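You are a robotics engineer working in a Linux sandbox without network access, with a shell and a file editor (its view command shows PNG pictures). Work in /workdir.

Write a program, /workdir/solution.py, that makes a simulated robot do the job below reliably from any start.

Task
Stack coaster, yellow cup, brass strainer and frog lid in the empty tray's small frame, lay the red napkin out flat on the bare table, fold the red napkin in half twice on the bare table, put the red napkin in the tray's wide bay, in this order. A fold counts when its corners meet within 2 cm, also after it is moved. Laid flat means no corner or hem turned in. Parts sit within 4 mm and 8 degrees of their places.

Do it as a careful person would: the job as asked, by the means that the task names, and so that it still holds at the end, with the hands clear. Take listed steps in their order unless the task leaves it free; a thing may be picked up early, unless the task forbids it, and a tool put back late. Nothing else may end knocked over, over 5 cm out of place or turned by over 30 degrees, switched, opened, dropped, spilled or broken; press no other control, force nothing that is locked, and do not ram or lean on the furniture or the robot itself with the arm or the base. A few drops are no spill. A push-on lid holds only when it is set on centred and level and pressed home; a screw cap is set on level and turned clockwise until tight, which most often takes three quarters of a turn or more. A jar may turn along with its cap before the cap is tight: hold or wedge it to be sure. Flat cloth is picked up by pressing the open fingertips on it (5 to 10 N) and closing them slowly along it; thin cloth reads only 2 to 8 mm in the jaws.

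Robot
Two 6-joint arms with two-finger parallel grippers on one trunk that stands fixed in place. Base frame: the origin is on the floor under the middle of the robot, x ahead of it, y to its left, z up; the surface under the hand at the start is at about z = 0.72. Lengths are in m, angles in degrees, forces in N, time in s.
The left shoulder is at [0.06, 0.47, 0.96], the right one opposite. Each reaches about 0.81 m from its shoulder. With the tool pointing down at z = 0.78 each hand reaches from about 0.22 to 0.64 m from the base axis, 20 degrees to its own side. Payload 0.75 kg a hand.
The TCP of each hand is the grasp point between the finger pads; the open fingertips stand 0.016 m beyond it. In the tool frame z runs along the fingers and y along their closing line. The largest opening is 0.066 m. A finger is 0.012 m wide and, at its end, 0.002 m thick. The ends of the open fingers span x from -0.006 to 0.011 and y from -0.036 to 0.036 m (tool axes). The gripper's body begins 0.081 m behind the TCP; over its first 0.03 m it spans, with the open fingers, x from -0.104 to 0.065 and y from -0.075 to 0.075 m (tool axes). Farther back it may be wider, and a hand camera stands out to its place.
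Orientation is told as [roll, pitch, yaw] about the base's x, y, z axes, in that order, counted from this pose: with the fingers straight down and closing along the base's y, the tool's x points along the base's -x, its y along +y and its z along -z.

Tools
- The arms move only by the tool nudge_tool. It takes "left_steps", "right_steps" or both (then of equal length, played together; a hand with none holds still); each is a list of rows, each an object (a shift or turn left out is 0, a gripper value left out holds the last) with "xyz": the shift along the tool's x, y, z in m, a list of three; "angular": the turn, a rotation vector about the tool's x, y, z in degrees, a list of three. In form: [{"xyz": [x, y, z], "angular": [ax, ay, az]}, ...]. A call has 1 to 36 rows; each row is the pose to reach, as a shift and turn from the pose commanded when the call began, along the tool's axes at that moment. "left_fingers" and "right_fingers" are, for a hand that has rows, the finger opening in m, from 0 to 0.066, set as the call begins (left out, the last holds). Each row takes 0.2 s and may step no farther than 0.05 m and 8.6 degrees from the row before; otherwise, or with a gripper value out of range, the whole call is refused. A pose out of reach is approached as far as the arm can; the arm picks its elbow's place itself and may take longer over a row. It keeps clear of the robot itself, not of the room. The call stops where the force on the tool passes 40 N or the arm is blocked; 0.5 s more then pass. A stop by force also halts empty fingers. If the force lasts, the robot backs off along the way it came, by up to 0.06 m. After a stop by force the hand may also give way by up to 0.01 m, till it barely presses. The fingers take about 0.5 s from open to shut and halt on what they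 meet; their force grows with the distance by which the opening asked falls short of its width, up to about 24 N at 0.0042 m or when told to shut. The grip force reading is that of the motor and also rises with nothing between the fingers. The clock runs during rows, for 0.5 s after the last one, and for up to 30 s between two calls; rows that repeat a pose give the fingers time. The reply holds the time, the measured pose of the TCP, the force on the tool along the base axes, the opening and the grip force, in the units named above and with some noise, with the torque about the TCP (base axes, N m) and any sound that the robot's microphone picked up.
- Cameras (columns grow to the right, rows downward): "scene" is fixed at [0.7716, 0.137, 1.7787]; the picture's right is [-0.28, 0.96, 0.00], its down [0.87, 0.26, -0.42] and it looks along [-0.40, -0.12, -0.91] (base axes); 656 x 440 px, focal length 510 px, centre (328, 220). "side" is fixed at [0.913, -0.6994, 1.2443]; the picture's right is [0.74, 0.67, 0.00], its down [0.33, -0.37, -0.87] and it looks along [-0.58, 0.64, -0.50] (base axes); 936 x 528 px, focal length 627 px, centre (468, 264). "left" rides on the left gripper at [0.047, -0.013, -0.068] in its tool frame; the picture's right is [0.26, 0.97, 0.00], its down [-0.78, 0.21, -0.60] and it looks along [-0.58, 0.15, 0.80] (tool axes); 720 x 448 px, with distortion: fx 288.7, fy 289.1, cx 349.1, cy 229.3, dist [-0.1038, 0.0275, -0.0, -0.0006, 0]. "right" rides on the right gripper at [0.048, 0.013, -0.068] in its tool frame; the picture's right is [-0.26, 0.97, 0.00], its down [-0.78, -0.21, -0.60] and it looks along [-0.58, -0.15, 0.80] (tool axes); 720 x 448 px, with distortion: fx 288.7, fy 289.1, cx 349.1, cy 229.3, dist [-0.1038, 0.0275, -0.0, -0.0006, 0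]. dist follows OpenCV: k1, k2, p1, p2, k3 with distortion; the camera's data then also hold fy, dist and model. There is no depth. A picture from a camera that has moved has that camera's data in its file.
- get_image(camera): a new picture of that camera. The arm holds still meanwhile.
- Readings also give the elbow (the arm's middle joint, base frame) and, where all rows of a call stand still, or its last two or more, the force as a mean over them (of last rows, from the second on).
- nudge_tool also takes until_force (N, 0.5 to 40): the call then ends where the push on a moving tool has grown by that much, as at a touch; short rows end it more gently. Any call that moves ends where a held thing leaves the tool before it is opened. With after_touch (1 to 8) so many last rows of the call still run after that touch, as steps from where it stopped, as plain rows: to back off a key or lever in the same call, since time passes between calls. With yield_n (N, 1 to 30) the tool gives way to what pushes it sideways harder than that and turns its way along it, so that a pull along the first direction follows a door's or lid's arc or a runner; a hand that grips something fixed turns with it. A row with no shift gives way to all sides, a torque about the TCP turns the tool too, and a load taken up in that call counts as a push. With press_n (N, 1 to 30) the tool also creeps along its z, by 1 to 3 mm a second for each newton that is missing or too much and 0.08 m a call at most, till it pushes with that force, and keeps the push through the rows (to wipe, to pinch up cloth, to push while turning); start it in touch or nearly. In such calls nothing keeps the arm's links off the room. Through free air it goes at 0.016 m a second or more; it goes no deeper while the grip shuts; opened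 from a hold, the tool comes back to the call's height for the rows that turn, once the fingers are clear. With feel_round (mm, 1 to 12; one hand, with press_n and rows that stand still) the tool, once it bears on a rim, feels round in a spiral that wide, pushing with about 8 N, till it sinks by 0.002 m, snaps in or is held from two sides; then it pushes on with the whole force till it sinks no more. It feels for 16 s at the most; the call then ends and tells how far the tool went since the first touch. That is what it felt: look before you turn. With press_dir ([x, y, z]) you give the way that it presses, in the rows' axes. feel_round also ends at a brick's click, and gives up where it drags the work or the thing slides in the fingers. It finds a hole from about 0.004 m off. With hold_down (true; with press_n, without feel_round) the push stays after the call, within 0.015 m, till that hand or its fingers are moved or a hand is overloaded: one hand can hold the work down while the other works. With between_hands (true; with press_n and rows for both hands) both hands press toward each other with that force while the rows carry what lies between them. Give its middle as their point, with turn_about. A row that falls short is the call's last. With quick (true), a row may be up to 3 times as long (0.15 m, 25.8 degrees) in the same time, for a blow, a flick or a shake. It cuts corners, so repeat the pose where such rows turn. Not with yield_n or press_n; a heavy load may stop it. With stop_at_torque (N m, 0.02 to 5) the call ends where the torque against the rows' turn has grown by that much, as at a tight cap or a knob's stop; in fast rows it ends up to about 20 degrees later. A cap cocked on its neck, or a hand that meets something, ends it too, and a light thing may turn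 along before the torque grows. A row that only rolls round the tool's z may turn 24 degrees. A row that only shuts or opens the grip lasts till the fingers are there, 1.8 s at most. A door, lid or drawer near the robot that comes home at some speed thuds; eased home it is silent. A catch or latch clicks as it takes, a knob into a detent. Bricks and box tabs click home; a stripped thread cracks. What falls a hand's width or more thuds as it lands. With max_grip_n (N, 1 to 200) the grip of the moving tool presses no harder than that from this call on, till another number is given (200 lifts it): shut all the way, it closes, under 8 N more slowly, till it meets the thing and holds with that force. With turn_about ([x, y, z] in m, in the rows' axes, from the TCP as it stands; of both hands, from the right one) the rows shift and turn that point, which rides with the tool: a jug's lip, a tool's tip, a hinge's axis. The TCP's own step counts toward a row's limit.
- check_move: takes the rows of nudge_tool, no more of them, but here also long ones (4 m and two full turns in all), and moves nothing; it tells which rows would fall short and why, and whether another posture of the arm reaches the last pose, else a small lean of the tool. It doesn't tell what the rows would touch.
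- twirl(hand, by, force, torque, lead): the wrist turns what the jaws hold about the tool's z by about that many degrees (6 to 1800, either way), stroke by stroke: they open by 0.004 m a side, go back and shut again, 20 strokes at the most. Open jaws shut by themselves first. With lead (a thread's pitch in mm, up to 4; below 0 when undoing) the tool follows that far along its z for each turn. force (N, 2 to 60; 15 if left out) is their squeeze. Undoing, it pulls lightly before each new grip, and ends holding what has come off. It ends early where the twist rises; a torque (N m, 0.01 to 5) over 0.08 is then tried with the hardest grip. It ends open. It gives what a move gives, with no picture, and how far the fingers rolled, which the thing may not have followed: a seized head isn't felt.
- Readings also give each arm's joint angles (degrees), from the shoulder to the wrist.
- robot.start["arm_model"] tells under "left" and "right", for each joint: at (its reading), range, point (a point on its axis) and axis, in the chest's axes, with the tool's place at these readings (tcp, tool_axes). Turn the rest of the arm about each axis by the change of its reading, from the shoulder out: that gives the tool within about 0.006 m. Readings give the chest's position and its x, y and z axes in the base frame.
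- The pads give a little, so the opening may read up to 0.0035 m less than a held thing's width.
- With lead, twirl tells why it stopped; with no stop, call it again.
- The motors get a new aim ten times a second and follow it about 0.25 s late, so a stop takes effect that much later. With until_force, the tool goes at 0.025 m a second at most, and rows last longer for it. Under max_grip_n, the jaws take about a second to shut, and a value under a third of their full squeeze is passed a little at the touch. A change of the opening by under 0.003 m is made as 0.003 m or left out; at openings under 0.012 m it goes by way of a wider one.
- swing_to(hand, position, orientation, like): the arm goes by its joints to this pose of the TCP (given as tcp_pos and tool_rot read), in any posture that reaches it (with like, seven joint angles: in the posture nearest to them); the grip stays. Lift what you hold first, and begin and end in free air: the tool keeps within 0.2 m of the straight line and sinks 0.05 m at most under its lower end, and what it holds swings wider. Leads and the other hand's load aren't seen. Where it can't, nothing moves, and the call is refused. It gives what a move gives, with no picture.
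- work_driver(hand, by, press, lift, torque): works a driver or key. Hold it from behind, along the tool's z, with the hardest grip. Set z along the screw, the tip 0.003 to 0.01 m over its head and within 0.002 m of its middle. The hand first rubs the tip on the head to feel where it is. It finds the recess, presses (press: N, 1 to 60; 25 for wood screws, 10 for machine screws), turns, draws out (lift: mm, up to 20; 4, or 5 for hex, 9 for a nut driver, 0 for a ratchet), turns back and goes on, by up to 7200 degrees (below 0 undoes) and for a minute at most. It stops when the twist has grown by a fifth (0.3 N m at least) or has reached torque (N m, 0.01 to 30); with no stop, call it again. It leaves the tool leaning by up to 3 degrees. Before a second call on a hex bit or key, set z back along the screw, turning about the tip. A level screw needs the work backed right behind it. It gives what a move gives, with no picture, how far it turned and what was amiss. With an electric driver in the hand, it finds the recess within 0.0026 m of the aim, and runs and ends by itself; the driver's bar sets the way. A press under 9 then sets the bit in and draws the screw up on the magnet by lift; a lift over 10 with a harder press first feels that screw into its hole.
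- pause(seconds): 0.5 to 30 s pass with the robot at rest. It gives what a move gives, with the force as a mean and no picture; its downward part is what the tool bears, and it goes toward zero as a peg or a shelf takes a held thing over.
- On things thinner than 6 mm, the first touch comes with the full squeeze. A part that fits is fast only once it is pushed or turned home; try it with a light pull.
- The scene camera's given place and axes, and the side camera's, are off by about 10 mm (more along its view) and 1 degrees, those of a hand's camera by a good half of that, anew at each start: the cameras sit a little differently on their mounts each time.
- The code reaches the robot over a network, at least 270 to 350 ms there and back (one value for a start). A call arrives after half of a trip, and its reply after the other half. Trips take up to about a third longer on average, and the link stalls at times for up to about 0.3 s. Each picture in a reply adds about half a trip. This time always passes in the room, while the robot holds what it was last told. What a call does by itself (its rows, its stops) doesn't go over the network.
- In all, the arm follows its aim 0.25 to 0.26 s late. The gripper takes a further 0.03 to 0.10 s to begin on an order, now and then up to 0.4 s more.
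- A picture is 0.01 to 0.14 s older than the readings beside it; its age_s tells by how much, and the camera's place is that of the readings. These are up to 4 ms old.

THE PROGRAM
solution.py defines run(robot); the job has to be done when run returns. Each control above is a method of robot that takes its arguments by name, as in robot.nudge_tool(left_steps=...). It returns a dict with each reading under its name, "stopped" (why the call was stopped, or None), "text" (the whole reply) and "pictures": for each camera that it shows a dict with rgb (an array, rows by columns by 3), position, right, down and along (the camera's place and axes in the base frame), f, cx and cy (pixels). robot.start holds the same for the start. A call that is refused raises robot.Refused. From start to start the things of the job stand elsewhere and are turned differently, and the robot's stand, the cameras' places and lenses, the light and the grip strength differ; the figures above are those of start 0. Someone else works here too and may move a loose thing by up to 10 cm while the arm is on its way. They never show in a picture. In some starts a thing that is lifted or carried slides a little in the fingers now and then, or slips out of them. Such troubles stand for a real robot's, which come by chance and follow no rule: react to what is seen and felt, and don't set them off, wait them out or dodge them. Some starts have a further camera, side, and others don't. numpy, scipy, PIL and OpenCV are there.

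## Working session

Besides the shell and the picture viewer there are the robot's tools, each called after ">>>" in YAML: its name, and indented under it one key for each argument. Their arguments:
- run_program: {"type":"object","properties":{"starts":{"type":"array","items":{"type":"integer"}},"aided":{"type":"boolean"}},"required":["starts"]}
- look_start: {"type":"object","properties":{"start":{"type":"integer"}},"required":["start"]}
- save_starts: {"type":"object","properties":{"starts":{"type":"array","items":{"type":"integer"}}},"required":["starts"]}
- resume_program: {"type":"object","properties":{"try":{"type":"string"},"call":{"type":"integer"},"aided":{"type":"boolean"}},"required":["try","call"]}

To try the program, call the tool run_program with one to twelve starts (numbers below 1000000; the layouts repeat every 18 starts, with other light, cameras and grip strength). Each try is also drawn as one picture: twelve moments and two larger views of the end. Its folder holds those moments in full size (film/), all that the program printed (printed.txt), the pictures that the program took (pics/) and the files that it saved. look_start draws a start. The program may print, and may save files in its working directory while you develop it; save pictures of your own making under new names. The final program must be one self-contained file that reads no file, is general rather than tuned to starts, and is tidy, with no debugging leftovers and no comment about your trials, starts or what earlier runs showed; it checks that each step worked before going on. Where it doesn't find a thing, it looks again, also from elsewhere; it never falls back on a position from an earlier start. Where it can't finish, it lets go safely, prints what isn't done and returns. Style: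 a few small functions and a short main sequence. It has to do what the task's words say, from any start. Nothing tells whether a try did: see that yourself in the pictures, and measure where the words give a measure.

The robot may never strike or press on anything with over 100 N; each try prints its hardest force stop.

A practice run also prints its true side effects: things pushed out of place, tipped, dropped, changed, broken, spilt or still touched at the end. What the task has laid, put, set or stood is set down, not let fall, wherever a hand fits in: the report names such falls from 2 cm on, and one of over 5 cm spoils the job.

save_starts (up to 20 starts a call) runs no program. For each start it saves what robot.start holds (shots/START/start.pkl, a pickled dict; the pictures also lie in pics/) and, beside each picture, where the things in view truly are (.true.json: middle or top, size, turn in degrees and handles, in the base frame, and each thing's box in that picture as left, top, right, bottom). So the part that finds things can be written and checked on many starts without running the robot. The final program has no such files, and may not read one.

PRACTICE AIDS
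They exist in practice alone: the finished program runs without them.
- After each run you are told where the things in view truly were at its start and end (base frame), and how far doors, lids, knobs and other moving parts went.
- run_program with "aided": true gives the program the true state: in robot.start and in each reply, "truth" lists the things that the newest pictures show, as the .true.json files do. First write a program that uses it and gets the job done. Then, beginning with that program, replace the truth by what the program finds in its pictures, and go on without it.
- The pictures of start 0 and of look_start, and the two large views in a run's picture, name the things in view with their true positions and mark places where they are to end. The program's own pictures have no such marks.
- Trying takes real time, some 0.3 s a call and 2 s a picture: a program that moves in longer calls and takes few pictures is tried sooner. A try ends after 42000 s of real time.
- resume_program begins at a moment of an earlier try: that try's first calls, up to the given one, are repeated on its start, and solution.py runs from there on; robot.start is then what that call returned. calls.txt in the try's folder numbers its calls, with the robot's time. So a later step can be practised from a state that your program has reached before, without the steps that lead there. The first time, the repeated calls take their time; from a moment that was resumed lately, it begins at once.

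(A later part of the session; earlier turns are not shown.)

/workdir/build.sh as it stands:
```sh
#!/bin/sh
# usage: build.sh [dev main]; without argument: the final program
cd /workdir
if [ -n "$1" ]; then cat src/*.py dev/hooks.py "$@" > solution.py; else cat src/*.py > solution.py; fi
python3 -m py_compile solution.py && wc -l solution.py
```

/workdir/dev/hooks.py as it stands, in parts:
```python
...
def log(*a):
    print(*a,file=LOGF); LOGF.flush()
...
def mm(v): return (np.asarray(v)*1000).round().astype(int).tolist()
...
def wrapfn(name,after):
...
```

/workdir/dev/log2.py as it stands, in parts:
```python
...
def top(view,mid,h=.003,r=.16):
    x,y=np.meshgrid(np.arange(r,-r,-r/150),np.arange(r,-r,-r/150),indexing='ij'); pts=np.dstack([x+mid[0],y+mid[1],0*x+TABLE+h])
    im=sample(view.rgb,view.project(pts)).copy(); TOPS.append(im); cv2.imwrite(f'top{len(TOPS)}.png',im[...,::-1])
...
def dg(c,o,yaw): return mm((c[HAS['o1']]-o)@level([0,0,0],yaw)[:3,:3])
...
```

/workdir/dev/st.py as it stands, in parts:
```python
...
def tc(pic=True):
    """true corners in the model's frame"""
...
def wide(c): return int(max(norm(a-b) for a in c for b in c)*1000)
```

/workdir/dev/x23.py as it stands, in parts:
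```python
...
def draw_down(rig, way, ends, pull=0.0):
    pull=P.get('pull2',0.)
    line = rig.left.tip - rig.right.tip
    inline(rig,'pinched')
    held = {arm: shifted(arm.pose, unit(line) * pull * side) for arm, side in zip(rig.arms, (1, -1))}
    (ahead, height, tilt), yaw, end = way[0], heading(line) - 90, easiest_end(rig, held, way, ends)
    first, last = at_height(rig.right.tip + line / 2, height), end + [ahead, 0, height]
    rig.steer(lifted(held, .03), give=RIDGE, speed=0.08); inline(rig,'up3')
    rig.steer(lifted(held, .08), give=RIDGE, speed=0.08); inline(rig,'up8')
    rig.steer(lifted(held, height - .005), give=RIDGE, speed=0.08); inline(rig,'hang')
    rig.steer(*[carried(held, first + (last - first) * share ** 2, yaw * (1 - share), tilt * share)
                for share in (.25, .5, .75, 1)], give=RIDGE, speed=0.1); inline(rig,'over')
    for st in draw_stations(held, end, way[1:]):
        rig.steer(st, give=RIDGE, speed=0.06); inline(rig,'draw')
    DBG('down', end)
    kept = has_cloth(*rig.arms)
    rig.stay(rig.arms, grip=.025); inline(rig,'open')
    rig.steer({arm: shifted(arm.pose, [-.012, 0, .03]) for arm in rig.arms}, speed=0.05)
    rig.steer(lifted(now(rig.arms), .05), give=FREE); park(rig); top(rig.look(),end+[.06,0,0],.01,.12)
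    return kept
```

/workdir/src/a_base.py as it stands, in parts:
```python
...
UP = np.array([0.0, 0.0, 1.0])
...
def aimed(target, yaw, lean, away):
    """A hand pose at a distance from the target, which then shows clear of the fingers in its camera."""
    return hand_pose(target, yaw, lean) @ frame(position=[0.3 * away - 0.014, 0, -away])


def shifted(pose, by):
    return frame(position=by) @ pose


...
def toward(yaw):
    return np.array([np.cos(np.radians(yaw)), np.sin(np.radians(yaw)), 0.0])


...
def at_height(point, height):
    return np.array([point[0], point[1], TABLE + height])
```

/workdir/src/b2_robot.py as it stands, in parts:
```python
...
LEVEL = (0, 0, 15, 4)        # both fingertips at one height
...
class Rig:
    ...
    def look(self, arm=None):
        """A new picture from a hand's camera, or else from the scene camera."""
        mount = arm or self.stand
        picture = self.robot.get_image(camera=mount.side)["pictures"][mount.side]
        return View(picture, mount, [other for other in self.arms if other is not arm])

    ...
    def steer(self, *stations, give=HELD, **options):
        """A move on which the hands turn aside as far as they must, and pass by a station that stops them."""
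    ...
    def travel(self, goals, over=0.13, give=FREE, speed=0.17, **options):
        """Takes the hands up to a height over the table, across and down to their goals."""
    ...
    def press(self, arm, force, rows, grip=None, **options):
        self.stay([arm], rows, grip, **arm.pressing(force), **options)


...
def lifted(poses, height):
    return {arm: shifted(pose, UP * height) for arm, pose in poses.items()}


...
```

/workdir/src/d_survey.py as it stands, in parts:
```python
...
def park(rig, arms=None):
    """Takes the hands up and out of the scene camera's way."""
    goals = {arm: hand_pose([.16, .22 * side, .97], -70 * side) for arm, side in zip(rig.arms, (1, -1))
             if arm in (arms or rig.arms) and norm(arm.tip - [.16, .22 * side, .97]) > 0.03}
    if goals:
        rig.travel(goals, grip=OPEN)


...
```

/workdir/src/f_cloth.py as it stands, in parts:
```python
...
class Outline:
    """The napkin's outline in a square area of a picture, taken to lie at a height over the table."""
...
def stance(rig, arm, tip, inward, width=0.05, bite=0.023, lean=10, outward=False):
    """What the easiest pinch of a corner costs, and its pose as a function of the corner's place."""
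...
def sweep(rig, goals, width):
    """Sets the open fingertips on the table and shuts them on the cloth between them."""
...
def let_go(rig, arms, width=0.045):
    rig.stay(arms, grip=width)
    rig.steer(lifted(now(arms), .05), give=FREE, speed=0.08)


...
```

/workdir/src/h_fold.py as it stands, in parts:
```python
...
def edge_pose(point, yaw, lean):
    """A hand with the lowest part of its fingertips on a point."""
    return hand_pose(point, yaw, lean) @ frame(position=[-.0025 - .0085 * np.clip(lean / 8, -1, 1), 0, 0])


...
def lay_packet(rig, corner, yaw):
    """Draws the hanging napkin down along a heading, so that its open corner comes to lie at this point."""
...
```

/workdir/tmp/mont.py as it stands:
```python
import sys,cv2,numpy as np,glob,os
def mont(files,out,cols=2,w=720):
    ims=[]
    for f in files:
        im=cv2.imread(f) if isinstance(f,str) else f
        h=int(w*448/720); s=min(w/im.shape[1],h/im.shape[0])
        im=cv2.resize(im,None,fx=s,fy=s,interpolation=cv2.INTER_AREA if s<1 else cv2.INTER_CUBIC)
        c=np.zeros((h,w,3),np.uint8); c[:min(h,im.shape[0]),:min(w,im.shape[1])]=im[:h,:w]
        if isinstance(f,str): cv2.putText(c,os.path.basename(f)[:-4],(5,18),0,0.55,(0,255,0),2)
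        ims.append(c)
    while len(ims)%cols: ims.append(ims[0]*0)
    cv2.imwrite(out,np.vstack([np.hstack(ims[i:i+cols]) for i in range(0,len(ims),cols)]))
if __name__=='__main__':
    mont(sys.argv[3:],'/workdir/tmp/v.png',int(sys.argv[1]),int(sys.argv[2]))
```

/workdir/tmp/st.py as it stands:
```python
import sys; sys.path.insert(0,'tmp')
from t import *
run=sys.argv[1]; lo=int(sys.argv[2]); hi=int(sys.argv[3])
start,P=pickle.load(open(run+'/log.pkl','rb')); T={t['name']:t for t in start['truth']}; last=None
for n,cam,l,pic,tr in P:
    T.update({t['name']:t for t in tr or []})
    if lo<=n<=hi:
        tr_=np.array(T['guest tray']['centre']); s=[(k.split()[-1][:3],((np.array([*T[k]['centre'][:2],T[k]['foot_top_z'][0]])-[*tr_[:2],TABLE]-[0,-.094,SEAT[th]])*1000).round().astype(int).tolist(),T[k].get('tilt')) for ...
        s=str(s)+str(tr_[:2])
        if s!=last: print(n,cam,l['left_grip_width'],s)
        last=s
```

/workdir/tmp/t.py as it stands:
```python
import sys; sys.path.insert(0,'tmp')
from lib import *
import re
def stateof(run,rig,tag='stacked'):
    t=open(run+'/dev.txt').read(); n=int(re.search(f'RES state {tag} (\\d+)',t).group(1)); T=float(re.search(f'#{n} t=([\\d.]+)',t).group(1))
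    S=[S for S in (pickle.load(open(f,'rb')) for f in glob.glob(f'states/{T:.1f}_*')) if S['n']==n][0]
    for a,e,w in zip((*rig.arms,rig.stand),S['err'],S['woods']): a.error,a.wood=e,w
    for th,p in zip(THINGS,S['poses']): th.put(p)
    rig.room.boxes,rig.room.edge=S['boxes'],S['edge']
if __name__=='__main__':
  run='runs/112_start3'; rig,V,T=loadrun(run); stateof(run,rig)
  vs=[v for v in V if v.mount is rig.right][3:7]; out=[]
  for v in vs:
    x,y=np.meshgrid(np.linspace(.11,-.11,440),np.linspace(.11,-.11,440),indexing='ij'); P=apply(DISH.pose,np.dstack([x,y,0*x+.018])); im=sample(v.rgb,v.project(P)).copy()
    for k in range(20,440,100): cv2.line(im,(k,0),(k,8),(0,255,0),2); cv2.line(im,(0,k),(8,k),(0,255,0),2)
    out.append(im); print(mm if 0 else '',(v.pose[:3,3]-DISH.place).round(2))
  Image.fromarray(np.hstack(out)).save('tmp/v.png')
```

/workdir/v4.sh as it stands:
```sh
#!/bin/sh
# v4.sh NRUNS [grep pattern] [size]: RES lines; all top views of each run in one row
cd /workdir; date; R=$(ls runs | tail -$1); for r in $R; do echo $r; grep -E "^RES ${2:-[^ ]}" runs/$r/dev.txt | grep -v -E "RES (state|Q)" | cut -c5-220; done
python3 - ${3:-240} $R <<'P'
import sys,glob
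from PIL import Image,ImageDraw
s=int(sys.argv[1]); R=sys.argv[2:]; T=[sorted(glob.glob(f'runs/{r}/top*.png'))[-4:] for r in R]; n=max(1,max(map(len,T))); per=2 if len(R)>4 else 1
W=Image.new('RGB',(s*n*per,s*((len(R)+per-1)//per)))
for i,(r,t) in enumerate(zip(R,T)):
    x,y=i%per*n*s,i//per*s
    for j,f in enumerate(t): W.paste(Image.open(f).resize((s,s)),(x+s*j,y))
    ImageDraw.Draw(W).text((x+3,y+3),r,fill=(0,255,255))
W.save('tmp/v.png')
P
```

```bash
cd /workdir && ./v4.sh 1 . 400 | cut -c1-250; python3 tmp/mont.py 4 420 $(ls runs/145_start53/pics/*side.png | tail -9 | head -7) runs/145_start53/top2.png
```

```text
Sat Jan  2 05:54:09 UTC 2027
145_start53
P {'stop': 't2'}
 overview 0.036 [137, 288] -1 0.91 [134, 275, 129, 275] (0.49, 0.739)
 ends 1 0 [[-140, -4], [140, 4]] [] rim [2] 125
 ends 2 3 [[-142, 2], [142, -2]] [[-139, 1, 1], [-138, 4, 7], [132, -15, 1], [141, -1, 5]] rim [-2] 124
 grips [ 5 35] [0, 101]
 before [133, 141, -138, -137]
pinch [3.4, 5.9] hand [-1, 6] z [0, -2] moved [-18, -34, 16, 30] now [116, 108, -121, -106]
over z [224] w 0.0028 [[-9, 81, 93], [-11, 111, 102], [11, 91, 93], [21, 101, 114]] 41 hd-266 t43>70
alone z [221] w 0.0028 [[-49, 0, 81], [-79, 0, 78], [-22, 21, 68], [-11, 43, 77]] 80 hd-266 t43>70
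hang z [206] w 0.0028 [[1, 5, 59], [-26, 16, 45], [37, -11, 56], [37, 3, 66]] 69 hd79 t66>5
draw z [172] w 0.0028 [[-4, 8, 23], [-29, 20, 10], [33, -10, 19], [34, 5, 28]] 69 hd83 t61>4
draw z [141] w 0.0028 [[16, 13, 0], [-15, 4, 3], [56, -14, 1], [50, 6, 1]] 73 hd87 t48>1
draw z [107] w 0.0028 [[70, 27, 1], [47, 7, 11], [91, -26, 1], [97, -2, 1]] 57 hd89 t34>-6
draw z [65] w 0.0028 [[126, 13, 8], [111, 3, 1], [139, -34, 1], [142, -11, 1]] 49 hd90 t31>-10
draw z [26] w 0.0028 [[138, 7, 16], [135, 6, 1], [154, -33, 1], [155, -13, 5]] 45 hd90 t31>-9
F2 1 45 43 [[-8, 16, 16], [-10, 14, 1], [9, -24, 1], [9, -5, 5]] [150, -4]
```

View /workdir/tmp/v.png

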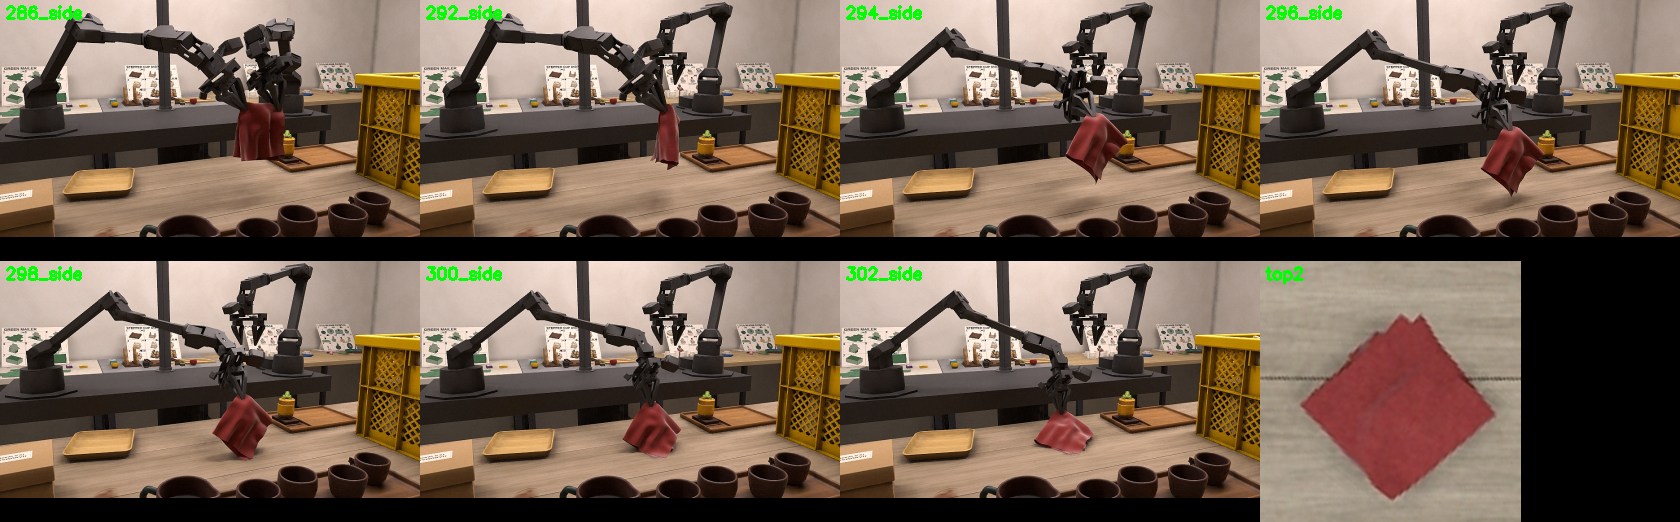

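```bash
cd /workdir
cat > dev/x25.py <<'E'
# gather experiments
def open_corner(rig, guess, outward):
    rig.travel({rig.left: aimed(at_height(guess, 0), outward, -5, .09)}, over=.1, grip=.066)
    v=rig.look(rig.left); top(v,guess-toward(outward)*.02,.005,.06)
    outline = Outline(v, guess, .08, .004)
    rim = outline.rim[outline.real]
    far=max(rim @ toward(outward)); rim = rim[rim @ toward(outward) > far-.04]
    meet=sum(way * max(rim @ way) for way in (toward(outward + 45), toward(outward - 45)))
    log('RES  fan',mm([2*(meet@toward(outward)-far)]))
    return at_height(meet+toward(outward)*(far-meet@toward(outward)),0)
wrapfn('open_corner',h_oc)
def gather(rig,guess,outward):
    arm, corner = rig.left, open_corner(rig, guess, outward)
    ok=sweep(rig, {arm: stance(rig, arm, corner, outward + 180, .066, P.get('bite', .028), P.get('glean',0), True)[1](corner)}, .066)
    c=tc(False); log('RES swept',ok,arm.width,dg(c,at_height(arm.tip,0),outward),wide(c)); return corner
def rel(rig,name,outward): c=tc(); log('RES',name,dg(c,at_height(rig.left.tip,0),outward),wide(c),wide(c*[1,1,0]))
def stow(rig,guess,outward):
    arm=rig.left; home=guess
    for mode in P.get('modes',('lift','lift')):
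        guess=gather(rig,guess,outward); grip,inward=arm.pose,-toward(outward)
        if mode=='drag':
            rig.steer({arm:shifted(grip,UP*.015)},{arm:shifted(grip,UP*.015-inward*.04)},{arm:shifted(grip,UP*.006-inward*.05)},speed=.05); guess=guess-inward*.05
            rel(rig,'dragged',outward); let_go(rig,[arm],.04)
        else:
            rig.steer(*[{arm: shifted(grip, UP * rise + inward * back)} for rise, back in ((.04, 0), (.13, .03), (.22, .07))],free=False)
            rel(rig,'hanging',outward)
            lay_packet(rig,at_height(home+inward*.015,0),outward); guess=home
        c=tc(False); guess=c.mean(0); rel(rig,'RELEASED',outward)
    open_corner(rig,guess,outward); park(rig); top(rig.look(),guess-toward(outward)*.08,.008,.12)
E
./build.sh dev/st.py dev/log2.py dev/x21.py dev/x25.py; cat > dev/q.txt <<'E'
dict(modes=('lift','lift'))
dict(modes=('drag','lift'))
E
```

```text
1827 solution.py
```

>>> resume_program:
  try: "runs/141_start36"
  call: 262
  aided: true

```text
start 36: the program ran to its end; ended at 577 s after 45 calls; force stops 0; side effects: none; picture: runs/146_start36/film.png
truly, at the start (base frame, m): wooden coaster middle [0.597, 0.286, 0.728], turned 164.0 degrees; yellow guest cup middle [0.587, 0.156, 0.745], turned 103.0 degrees; brass strainer middle [0.428, 0.124, 0.736], turned 94.0 degrees; frog lid middle [0.366, 0.035, 0.737], turned -45.0 degrees; red napkin middle [0.399, -0.296, 0.738], its own corners [[0.318, -0.228, 0.749], [0.323, -0.365, 0.748], [0.481, -0.365, 0.725], [0.466, -0.215, 0.73]], 31% lying open; bare table top [0.493, 0.04, 0.72], turned -90.0 degrees; tray's wide bay top [0.385, 0.364, 0.726], turned -90.0 degrees; bamboo dish middle [0.401, -0.297, 0.731], turned -86.0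 degrees; purple-banded tea cup middle [0.665, 0.535, 0.876], turned 171.0 degrees; wood-grain tea cup middle [0.711, 0.613, 0.87], turned 170.0 degrees; loop-handled frog bowl middle [0.711, 0.683, 0.835], turned -167.0 degrees
truly, at the end (base frame, m): wooden coaster middle [0.386, 0.225, 0.734], turned -90.0 degrees; yellow guest cup middle [0.386, 0.225, 0.765], turned 65.0 degrees; brass strainer middle [0.386, 0.226, 0.784], turned 99.0 degrees; frog lid middle [0.386, 0.226, 0.811], turned 6.0 degrees; red napkin middle [0.39, 0.066, 0.731], its own corners [[0.452, 0.139, 0.734], [0.445, 0.12, 0.724], [0.455, 0.127, 0.728], [0.446, 0.131, 0.746]], 23% lying open; bare table top [0.493, 0.04, 0.72], turned -90.0 degrees; tray's wide bay top [0.385, 0.364, 0.726], turned -90.0 degrees; guest tray middle [0.385, 0.32, 0.728], turned -90.0 degrees; bamboo dish middle [0.402, -0.297, 0.731], turned -86.0 degrees
```

>>> resume_program:
  try: "runs/143_start53"
  call: 250
  aided: true

```text
start 53: the program ran to its end; ended at 558 s after 42 calls; force stops 0; side effects: none; picture: runs/147_start53/film.png
truly, at the start (base frame, m): wooden coaster middle [0.534, 0.303, 0.728], turned 107.0 degrees; yellow guest cup middle [0.534, 0.176, 0.745], turned 163.0 degrees; brass strainer middle [0.458, 0.067, 0.736], turned 55.0 degrees; frog lid middle [0.287, 0.162, 0.737], turned -83.0 degrees; red napkin middle [0.323, -0.311, 0.738], its own corners [[0.264, -0.223, 0.749], [0.231, -0.357, 0.748], [0.383, -0.4, 0.725], [0.41, -0.252, 0.73]], 31% lying open; bare table top [0.443, 0.09, 0.72], turned -90.0 degrees; tray's wide bay top [0.335, 0.414, 0.726], turned -90.0 degrees; bamboo dish middle [0.325, -0.312, 0.731], turned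 -102.0 degrees; guest tray middle [0.335, 0.37, 0.728], turned -90.0 degrees; spare wooden slat middle [0.642, 0.435, 0.886], turned -90.0 degrees
truly, at the end (base frame, m): wooden coaster middle [0.336, 0.274, 0.734], turned 90.0 degrees; yellow guest cup middle [0.337, 0.274, 0.765], turned 157.0 degrees; brass strainer middle [0.338, 0.276, 0.784], turned 66.0 degrees; frog lid middle [0.338, 0.277, 0.811], turned -40.0 degrees; red napkin middle [0.388, 0.065, 0.73], its own corners [[0.44, 0.144, 0.725], [0.436, 0.129, 0.731], [0.437, 0.133, 0.735], [0.433, 0.134, 0.746]], 24% lying open; bare table top [0.443, 0.09, 0.72], turned -90.0 degrees; tray's wide bay top [0.335, 0.414, 0.726], turned -90.0 degrees; bamboo dish middle [0.326, -0.312, 0.731], turned -102.0 degrees; guest tray middle [0.335, 0.37, 0.728], turned -90.0 degrees
truly, parts that move: tea scale tare button slides from 0 (shut) to 2 (open) mm: -0 at the start, -0 to -0 on the way, -0 at the end
```

```bash
cd /workdir && ./v4.sh 2 '( fan| corner|[^ ])' 330 | cut -c1-250
```

```text
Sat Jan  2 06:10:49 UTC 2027
146_start36
P {'modes': ('lift', 'lift')}
 fan [42]
 corner [16, -11] [[-8, -13, 1], [3, 19, 1], [0, -25, 2], [-9, 7, 7]]
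swept True 0.0025 [[2, -1, 7], [18, 0, 10], [15, -2, 3], [2, 0, 28]] 28
hanging [[0, -3, 219], [17, -2, 222], [13, -4, 215], [0, -2, 240]] 28 17
RELEASED [[-3, -8, 6], [13, 1, 17], [10, -9, 4], [4, -3, 24]] 21 17
 fan [7]
 corner [1, 6] [[-13, -6, 6], [2, 2, 17], [-1, -8, 4], [-7, -2, 24]]
swept True 0.0029 [[-2, -2, 9], [16, 2, 21], [13, -3, 7], [5, 0, 31]] 25
hanging [[-3, -4, 218], [15, 0, 227], [12, -4, 216], [3, -5, 241]] 26 18
RELEASED [[-2, -10, 4], [16, -2, 14], [10, -12, 8], [6, -3, 26]] 24 20
 fan [5]
 corner [-1, 6] [[-14, -8, 4], [4, 0, 14], [-2, -10, 8], [-5, -1, 26]]
147_start53
P {'modes': ('drag', 'lift')}
 fan [27]
 corner [11, -7] [[-12, -8, 2], [2, 11, 1], [-6, -16, 1], [-2, -13, 6]]
swept True 0.0034 [[-1, -1, 10], [19, -1, 0], [6, -1, 10], [7, -4, 22]] 25
dragged [[0, -1, 10], [19, -1, 0], [7, -2, 10], [7, -3, 22]] 25 19
RELEASED [[3, -4, 10], [15, 1, 1], [8, -7, 9], [12, -7, 10]] 15 13
 fan [19]
 corner [3, 2] [[-10, 1, 10], [2, 6, 1], [-5, -2, 9], [-1, -3, 10]]
swept True 0.0034 [[3, -2, 15], [18, 1, 4], [8, -2, 17], [6, -3, 32]] 30
hanging [[3, -2, 228], [18, 0, 217], [8, -3, 230], [6, -3, 246]] 31 15
RELEASED [[3, 1, 11], [17, 9, 5], [7, 3, 15], [5, 7, 26]] 24 15
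 fan [16]
 corner [7, 3] [[-12, -1, 11], [2, 6, 5], [-8, 1, 15], [-10, 4, 26]]
```

View /workdir/tmp/v.png

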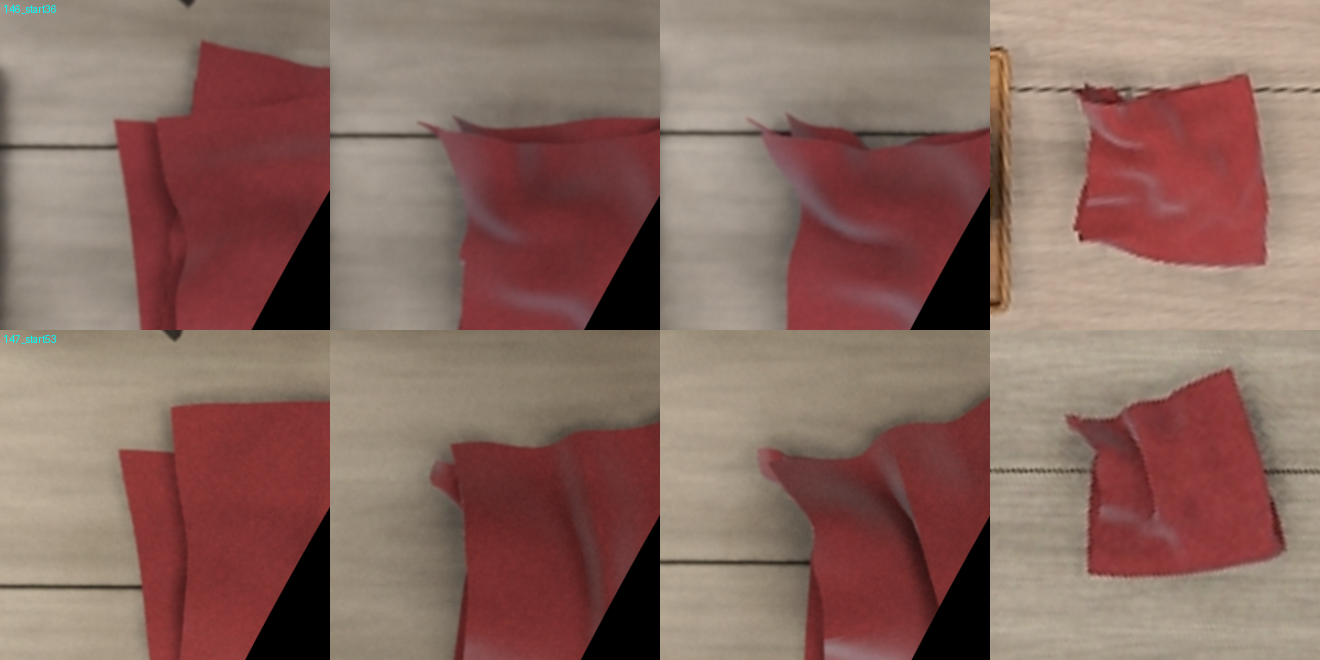

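```bash
cd /workdir
python3 - <<'E'
s=open('dev/x25.py').read()
s=s[:s.index('def stow')]+'''
def flatten(rig,tip,outward):
    arm=rig.left; w=P.get('iw',.018)
    g={arm:edge_pose(at_height(tip-toward(outward)*P.get('ii',.012),.002),outward-90,0)}
    rig.travel(lifted(g,.04),over=.05,give=LEVEL,grip=w); rig.steer(g,give=LEVEL,speed=.04,free=False)
    rig.press(arm,8,4); rel(rig,'pressed',outward); rig.steer(lifted(g,.05)); rel(rig,'IRONED',outward)
def stow(rig,guess,outward):
    arm=rig.left; home=guess
    for mode,P['bite'] in P['modes']:
        guess=gather(rig,guess,outward); grip,inward=arm.pose,-toward(outward)
        if mode=='drag':
            rig.steer({arm:shifted(grip,UP*.015)},{arm:shifted(grip,UP*.015-inward*.03)},{arm:shifted(grip,UP*.006-inward*.035)},speed=.05)
            let_go(rig,[arm],.04)
        else:
            rig.steer(*[{arm: shifted(grip, UP * rise + inward * back)} for rise, back in ((.04, 0), (.13, .03), (.22, .07))],free=False)
            rel(rig,'hanging',outward)
            lay_packet(rig,at_height(home+inward*.015,0),outward)
        rel(rig,'RELEASED',outward); guess=tc(False).mean(0); flatten(rig,guess,outward)
    open_corner(rig,guess,outward); park(rig); top(rig.look(),guess-toward(outward)*.08,.008,.12)
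'''
open('dev/x25.py','w').write(s)
E
./build.sh dev/st.py dev/log2.py dev/x21.py dev/x25.py; cat > dev/q.txt <<'E'
dict(modes=(('drag',.024),('lift',.024)))
dict(modes=(('lift',.024),))
E
```

```text
1833 solution.py
```

>>> resume_program:
  try: "runs/141_start36"
  call: 262
  aided: true

```text
start 36: the program ran to its end; ended at 593 s after 52 calls; force stops 0; side effects: none; picture: runs/148_start36/film.png
truly, at the start (base frame, m): wooden coaster middle [0.597, 0.286, 0.728], turned 164.0 degrees; yellow guest cup middle [0.587, 0.156, 0.745], turned 103.0 degrees; brass strainer middle [0.428, 0.124, 0.736], turned 94.0 degrees; frog lid middle [0.366, 0.035, 0.737], turned -45.0 degrees; red napkin middle [0.399, -0.296, 0.738], its own corners [[0.318, -0.228, 0.749], [0.323, -0.365, 0.748], [0.481, -0.365, 0.725], [0.466, -0.215, 0.73]], 31% lying open; bare table top [0.493, 0.04, 0.72], turned -90.0 degrees; tray's wide bay top [0.385, 0.364, 0.726], turned -90.0 degrees; bamboo dish middle [0.401, -0.297, 0.731], turned -86.0 degrees; purple-banded tea cup middle [0.665, 0.535, 0.876], turned 171.0 degrees; wood-grain tea cup middle [0.711, 0.613, 0.87], turned 170.0 degrees; loop-handled frog bowl middle [0.711, 0.683, 0.835], turned -167.0 degrees
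truly, at the end (base frame, m): wooden coaster middle [0.386, 0.225, 0.734], turned -90.0 degrees; yellow guest cup middle [0.386, 0.225, 0.765], turned 65.0 degrees; brass strainer middle [0.386, 0.226, 0.784], turned 99.0 degrees; frog lid middle [0.386, 0.226, 0.811], turned 6.0 degrees; red napkin middle [0.383, 0.058, 0.73], its own corners [[0.444, 0.131, 0.726], [0.442, 0.113, 0.722], [0.455, 0.119, 0.721], [0.433, 0.127, 0.724]], 23% lying open; bare table top [0.493, 0.04, 0.72], turned -90.0 degrees; tray's wide bay top [0.385, 0.364, 0.726], turned -90.0 degrees; guest tray middle [0.385, 0.32, 0.728], turned -90.0 degrees; bamboo dish middle [0.402, -0.297, 0.731], turned -86.0 degrees
```

>>> resume_program:
  try: "runs/143_start53"
  call: 250
  aided: true

```text
start 53: the program ran to its end; ended at 553 s after 35 calls; force stops 0; side effects: none; picture: runs/149_start53/film.png
truly, at the start (base frame, m): wooden coaster middle [0.534, 0.303, 0.728], turned 107.0 degrees; yellow guest cup middle [0.534, 0.176, 0.745], turned 163.0 degrees; brass strainer middle [0.458, 0.067, 0.736], turned 55.0 degrees; frog lid middle [0.287, 0.162, 0.737], turned -83.0 degrees; red napkin middle [0.323, -0.311, 0.738], its own corners [[0.264, -0.223, 0.749], [0.231, -0.357, 0.748], [0.383, -0.4, 0.725], [0.41, -0.252, 0.73]], 31% lying open; bare table top [0.443, 0.09, 0.72], turned -90.0 degrees; tray's wide bay top [0.335, 0.414, 0.726], turned -90.0 degrees; bamboo dish middle [0.325, -0.312, 0.731], turned -102.0 degrees; guest tray middle [0.335, 0.37, 0.728], turned -90.0 degrees; spare wooden slat middle [0.642, 0.435, 0.886], turned -90.0 degrees
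truly, at the end (base frame, m): wooden coaster middle [0.336, 0.274, 0.734], turned 90.0 degrees; yellow guest cup middle [0.337, 0.274, 0.765], turned 157.0 degrees; brass strainer middle [0.338, 0.276, 0.784], turned 66.0 degrees; frog lid middle [0.338, 0.277, 0.811], turned -40.0 degrees; red napkin middle [0.375, 0.066, 0.726], its own corners [[0.426, 0.144, 0.721], [0.43, 0.126, 0.722], [0.434, 0.131, 0.722], [0.441, 0.134, 0.727]], 26% lying open; bare table top [0.443, 0.09, 0.72], turned -90.0 degrees; tray's wide bay top [0.335, 0.414, 0.726], turned -90.0 degrees; bamboo dish middle [0.326, -0.312, 0.731], turned -102.0 degrees; guest tray middle [0.335, 0.37, 0.728], turned -90.0 degrees
truly, parts that move: tea scale tare button slides from 0 (shut) to 2 (open) mm: -0 at the start, -0 to -0 on the way, -0 at the end
```

```bash
cd /workdir && ./v4.sh 2 '( fan| corner|[^ ])' 300 | cut -c1-250
```

```text
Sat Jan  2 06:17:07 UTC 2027
148_start36
P {'modes': (('drag', 0.024), ('lift', 0.024))}
 fan [42]
 corner [16, -11] [[-8, -13, 1], [3, 19, 1], [0, -25, 2], [-9, 7, 7]]
swept True 0.0021 [[-3, -2, 6], [14, -1, 8], [11, -2, 5], [-3, -2, 25]] 24
RELEASED [[0, -9, 5], [14, -1, 11], [13, -14, 5], [4, 7, 18]] 26 22
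pressed [[7, -11, 0], [20, 8, 3], [19, -17, 4], [10, 15, 2]] 33 33
IRONED [[8, -16, 1], [20, 1, 5], [20, -24, 3], [12, 7, 5]] 31 31
 fan [25]
 corner [8, 1] [[-11, -8, 1], [2, 9, 5], [1, -15, 3], [-7, 15, 5]]
swept True 0.0019 [[-8, -2, 5], [9, -1, 7], [6, -3, 3], [-3, -2, 17]] 16
hanging [[-9, -3, 211], [8, -2, 213], [4, -3, 209], [-7, -4, 229]] 22 16
RELEASED [[-12, -11, 6], [4, -8, 14], [1, -12, 5], [-8, -2, 17]] 18 15
pressed [[8, -4, 1], [22, 9, 0], [21, -10, 1], [10, 11, 2]] 24 24
IRONED [[5, -7, 2], [19, 5, 6], [18, -12, 1], [8, 9, 4]] 23 23
 fan [13]
 corner [5, 2] [[-11, -4, 2], [3, 7, 6], [3, -9, 1], [-7, 12, 4]]
149_start53
P {'modes': (('lift', 0.024),)}
 fan [27]
 corner [11, -7] [[-12, -8, 2], [2, 11, 1], [-6, -16, 1], [-2, -13, 6]]
swept True 0.0062 [[-2, -2, 9], [9, 2, 0], [5, -3, 11], [6, -5, 22]] 23
hanging [[-2, -3, 217], [10, -2, 207], [5, -3, 219], [6, -4, 230]] 23 12
RELEASED [[-6, 4, 9], [0, 14, 1], [-1, 6, 13], [3, 2, 18]] 21 12
pressed [[9, -4, 1], [20, 12, 3], [15, -4, 1], [20, -6, 2]] 19 19
IRONED [[9, -14, 2], [19, 1, 1], [15, -13, 2], [22, -16, 7]] 19 18
 fan [19]
 corner [14, 1] [[-13, -2, 2], [-3, 13, 1], [-7, -1, 2], [0, -4, 7]]
```

View /workdir/tmp/v.png

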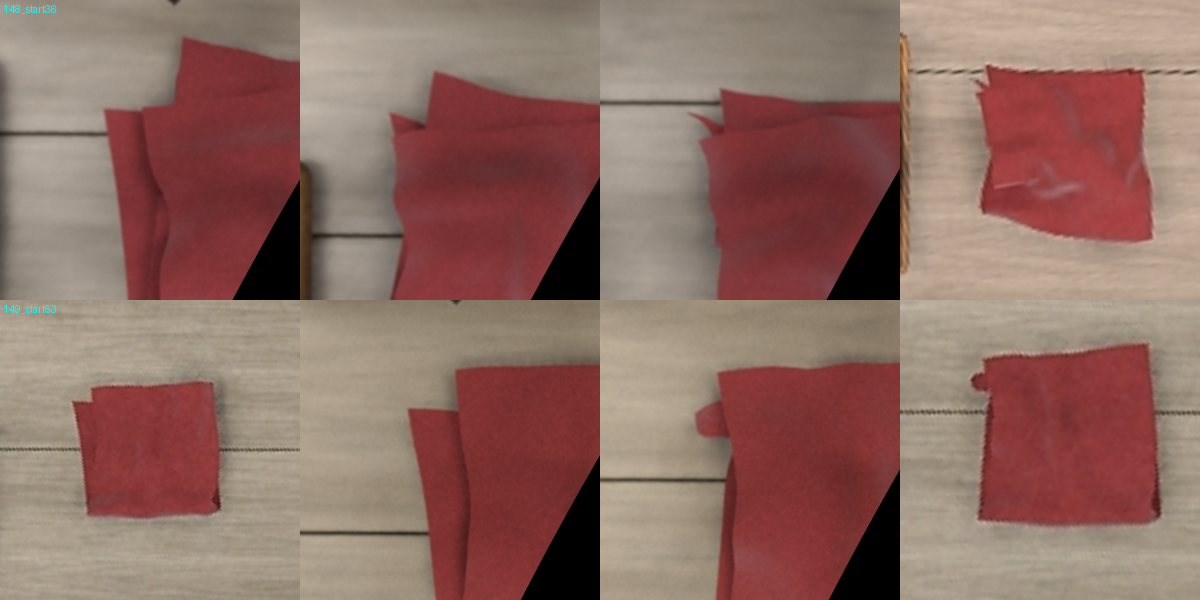

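```bash
cd /workdir
grep -h -E "RES (F1|pinch)" runs/13[2-9]*/dev.txt runs/14[0-3]*/dev.txt | cut -c1-130 | grep -B1 F1 | grep -v '^--'; sed -i "s/pull=P.get('pull2',0.)/pull=pull or P.get('pull2',0.)/" dev/x23.py; ./build.sh dev/st.py dev/log2.py dev/x21.py dev/x23.py; cat > dev/q.txt <<'E'
dict(stop='t1')
dict(stop='t1')
E
```

```text
RES pinch1 [0.0024, 0.0022] [[-116, 36], [123, 41], [-119, -24], [121, -17]]
RES F1 T-B left [2, 10, 4] right [7, 11, 4] B [126, 140, 7] [118, -139, 2]
RES pinch1 [0.0025, 0.0021] [[-117, 37], [124, 44], [-120, -26], [122, -23]]
RES F1 T-B left [15, 14, 2] right [5, 9, 4] B [113, 139, 1] [121, -133, 1]
RES pinch1 [0.0023, 0.002] [[-117, 34], [126, 36], [-111, -48], [99, -43]]
RES F1 T-B left [2, 24, 4] right [20, 30, 5] B [127, 120, 2] [97, -159, 2]
RES pinch1 [0.0022, 0.004] [[-116, 35], [123, 41], [-114, -28], [126, -27]]
RES F1 T-B left [2, 11, 8] right [2, 6, 5] B [123, 137, 8] [126, -136, 1]
RES pinch1 [0.0024, 0.0022] [[-120, 34], [122, 39], [-119, -25], [120, -22]]
RES F1 T-B left [9, 7, 5] right [6, 4, 9] B [118, 140, 1] [118, -134, 1]
RES pinch1 [0.0022, 0.0019] [[-130, 29], [109, 47], [-118, -31], [121, -12]]
RES F1 T-B left [-19, 4, 16] right [9, 21, 5] B [135, 133, 12] [117, -143, 2]
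RES pinch2 0.0024 0.0035 [[21, 114, 9], [17, 123, 7], [-23, -122, -1], [-2, -92, 1]]
RES F1 True T-B left [6, -3, 5] right [-25, -3, 1] B [126, 145, 6] [141, -128, 3]
RES pinch [2.1, 1.9] hand [2, 6] z [-1, -2] moved [13, -16, 26, -8] now [-118, 123, -106, 120]
RES F1 True T-B left [5, 11, 7] right [6, 10, 5] B [125, 138, 2] [120, -135, 2]
RES pinch [1.9, 2.2] hand [2, 5] z [-1, -3] moved [18, -11, 17, -8] now [-116, 123, -119, 122]
RES F1 True T-B left [5, 7, 5] right [6, 6, 2] B [123, 144, 7] [119, -133, 3]
RES pinch [2.2, 2.2] hand [3, 5] z [-1, -4] moved [19, -13, 16, -7] now [-115, 122, -118, 127]
RES F1 True T-B left [15, 9, 4] right [3, 1, 6] B [112, 137, 1] [119, -134, 1]
1822 solution.py
```

>>> resume_program:
  try: "runs/131_start36"
  call: 182
  aided: true

```text
start 36: the program ran to its end; ended at 399 s after 49 calls; force stops 0; side effects: none; picture: runs/150_start36/film.png
truly, at the start (base frame, m): wooden coaster middle [0.597, 0.286, 0.728], turned 164.0 degrees; yellow guest cup middle [0.587, 0.156, 0.745], turned 103.0 degrees; brass strainer middle [0.428, 0.124, 0.736], turned 94.0 degrees; frog lid middle [0.366, 0.035, 0.737], turned -45.0 degrees; red napkin middle [0.399, -0.296, 0.738], its own corners [[0.318, -0.228, 0.749], [0.323, -0.365, 0.748], [0.481, -0.365, 0.725], [0.466, -0.215, 0.73]], 31% lying open; bare table top [0.493, 0.04, 0.72], turned -90.0 degrees; tray's wide bay top [0.385, 0.364, 0.726], turned -90.0 degrees; bamboo dish middle [0.401, -0.297, 0.731], turned -86.0 degrees; purple-banded tea cup middle [0.665, 0.535, 0.876], turned 171.0 degrees; wood-grain tea cup middle [0.711, 0.613, 0.87], turned 170.0 degrees; loop-handled frog bowl middle [0.711, 0.683, 0.835], turned -167.0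 degrees
truly, at the end (base frame, m): wooden coaster middle [0.386, 0.225, 0.734], turned -90.0 degrees; yellow guest cup middle [0.386, 0.225, 0.765], turned 65.0 degrees; brass strainer middle [0.386, 0.226, 0.784], turned 99.0 degrees; frog lid middle [0.386, 0.226, 0.811], turned 6.0 degrees; red napkin middle [0.39, 0.031, 0.723], its own corners [[0.46, 0.175, 0.73], [0.455, 0.165, 0.724], [0.451, -0.107, 0.723], [0.454, -0.1, 0.726]], 49% lying open; bare table top [0.493, 0.04, 0.72], turned -90.0 degrees; tray's wide bay top [0.385, 0.364, 0.726], turned -90.0 degrees; guest tray middle [0.385, 0.32, 0.728], turned -90.0 degrees; bamboo dish middle [0.402, -0.297, 0.731], turned -86.0 degrees
```

>>> resume_program:
  try: "runs/131_start53"
  call: 179
  aided: true

```text
start 53: the program ran to its end; ended at 411 s after 52 calls; force stops 0; side effects: none; picture: runs/151_start53/film.png
truly, at the start (base frame, m): wooden coaster middle [0.534, 0.303, 0.728], turned 107.0 degrees; yellow guest cup middle [0.534, 0.176, 0.745], turned 163.0 degrees; brass strainer middle [0.458, 0.067, 0.736], turned 55.0 degrees; frog lid middle [0.287, 0.162, 0.737], turned -83.0 degrees; red napkin middle [0.323, -0.311, 0.738], its own corners [[0.264, -0.223, 0.749], [0.231, -0.357, 0.748], [0.383, -0.4, 0.725], [0.41, -0.252, 0.73]], 31% lying open; bare table top [0.443, 0.09, 0.72], turned -90.0 degrees; tray's wide bay top [0.335, 0.414, 0.726], turned -90.0 degrees; bamboo dish middle [0.325, -0.312, 0.731], turned -102.0 degrees; guest tray middle [0.335, 0.37, 0.728], turned -90.0 degrees; spare wooden slat middle [0.642, 0.435, 0.886], turned -90.0 degrees
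truly, at the end (base frame, m): wooden coaster middle [0.336, 0.274, 0.734], turned 90.0 degrees; yellow guest cup middle [0.337, 0.274, 0.765], turned 157.0 degrees; brass strainer middle [0.338, 0.276, 0.784], turned 66.0 degrees; frog lid middle [0.338, 0.277, 0.811], turned -40.0 degrees; red napkin middle [0.382, 0.039, 0.723], its own corners [[0.446, 0.19, 0.727], [0.441, 0.173, 0.721], [0.439, -0.103, 0.721], [0.463, -0.084, 0.722]], 51% lying open; bare table top [0.443, 0.09, 0.72], turned -90.0 degrees; tray's wide bay top [0.335, 0.414, 0.726], turned -90.0 degrees; bamboo dish middle [0.326, -0.312, 0.731], turned -102.0 degrees; guest tray middle [0.335, 0.37, 0.728], turned -90.0 degrees
```

```bash
cd /workdir && ./v4.sh 2 '[^ ]' 300 | cut -c1-250;  python3 tmp/mont.py 4 420 $(ls runs/151_start53/pics/*side.png | tail -12 | head -11) runs/151_start53/top1.png
```

```text
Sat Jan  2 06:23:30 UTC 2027
150_start36
P {'stop': 't1'}
pinch [1.9, 3.6] hand [1, 3] z [-1, -2] moved [13, -18, 13, -6] now [-117, 122, -117, 125]
pinched span [214] z [4, 2] [[-116, 31, 1], [123, 47, 4], [-117, -243, 1], [125, -231, 2]] ['hd-88 t16>-87', 'hd-268 t16>89']
up3 span [235] z [25, 22] [[-117, 18, 1], [124, 33, 5], [-117, -251, 1], [121, -242, 2]] ['hd-89 t15>-90', 'hd-268 t15>93']
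up8 span [229] z [85, 81] [[-77, 23, 1], [79, 38, 3], [-84, -245, 1], [77, -239, 2]] ['hd-88 t16>-88', 'hd-268 t16>89']
hang span [229] z [147, 148] [[-11, 20, 21], [-3, 34, 19], [2, -248, 23], [10, -238, 23]] ['hd-88 t16>-87', 'hd-268 t16>87']
over span [227] z [156, 153] [[-4, 23, 30], [24, 37, 33], [3, -245, 29], [12, -234, 30]] ['hd-91 t19>-59', 'hd89 t20>58']
draw span [227] z [129, 128] [[-3, 21, 2], [23, 37, 6], [9, -244, 2], [16, -235, 4]] ['hd-91 t18>-60', 'hd89 t20>56']
draw span [230] z [95, 93] [[55, 24, 1], [69, 37, 2], [63, -242, 1], [71, -238, 2]] ['hd-91 t18>-60', 'hd89 t19>56']
draw span [227] z [85, 83] [[76, 25, 2], [89, 37, 4], [79, -242, 2], [84, -238, 4]] ['hd-91 t22>-47', 'hd88 t22>46']
draw span [227] z [62, 60] [[97, 27, 2], [108, 39, 7], [99, -243, 2], [104, -239, 5]] ['hd-91 t27>-26', 'hd89 t28>34']
draw span [228] z [23, 26] [[123, 23, 2], [127, 34, 8], [117, -249, 3], [120, -243, 6]] ['hd-94 t20>-28', 'hd-270 t38>21']
open span [230] z [22, 26] [[125, 21, 4], [130, 31, 10], [118, -251, 3], [121, -244, 6]] ['hd-93 t20>-28', 'hd-269 t38>21']
F1 True T-B left [5, 10, 6] right [3, 7, 3] B [125, 140, 4] [121, -132, 3]
151_start53
P {'stop': 't1'}
pinch [6.5, 1.5] hand [0, 2] z [-1, -3] moved [14, -16, 24, 0] now [-117, 122, -107, 138]
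pinched span [218] z [4, 2] [[-117, 26, 1], [123, 49, 5], [-107, -250, 4], [138, -231, 2]] ['hd-89 t16>-88', 'hd-269 t16>88']
up3 span [239] z [26, 22] [[-118, 10, 1], [121, 35, 7], [-108, -260, 4], [135, -239, 2]] ['hd-89 t15>-89', 'hd-269 t15>93']
up8 span [233] z [84, 83] [[-82, 11, 1], [79, 38, 4], [-70, -256, 3], [95, -237, 1]] ['hd-89 t15>-88', 'hd-269 t16>86']
hang span [232] z [151, 145] [[-2, 16, 24], [9, 39, 25], [10, -255, 31], [14, -236, 8]] ['hd-89 t16>-86', 'hd-269 t16>89']
over span [230] z [155, 151] [[-3, 17, 28], [24, 40, 31], [4, -255, 38], [7, -237, 15]] ['hd-90 t19>-60', 'hd89 t19>56']
draw span [233] z [129, 128] [[2, 15, 2], [21, 36, 4], [-3, -259, 14], [14, -238, 1]] ['hd-91 t19>-58', 'hd89 t19>56']
draw span [233] z [95, 92] [[50, 16, 2], [65, 35, 2], [38, -257, 1], [65, -236, 2]] ['hd-91 t18>-59', 'hd89 t19>57']
draw span [231] z [85, 82] [[78, 18, 2], [91, 36, 3], [72, -255, 1], [98, -235, 1]] ['hd-90 t22>-47', 'hd89 t23>46']
draw span [230] z [61, 58] [[99, 20, 1], [106, 38, 3], [95, -254, 2], [120, -233, 2]] ['hd-90 t22>-44', 'hd89 t29>33']
draw span [231] z [25, 23] [[115, 20, 1], [121, 37, 6], [113, -256, 1], [136, -238, 2]] ['hd-91 t17>-62', 'hd-270 t39>21']
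open span [233] z [24, 23] [[117, 18, 1], [122, 35, 7], [113, -257, 1], [137, -239, 2]] ['hd-92 t16>-62', 'hd-270 t39>21']
F1 True T-B left [5, 17, 6] right [24, 19, 1] B [117, 138, 1] [115, -138, 1]
```

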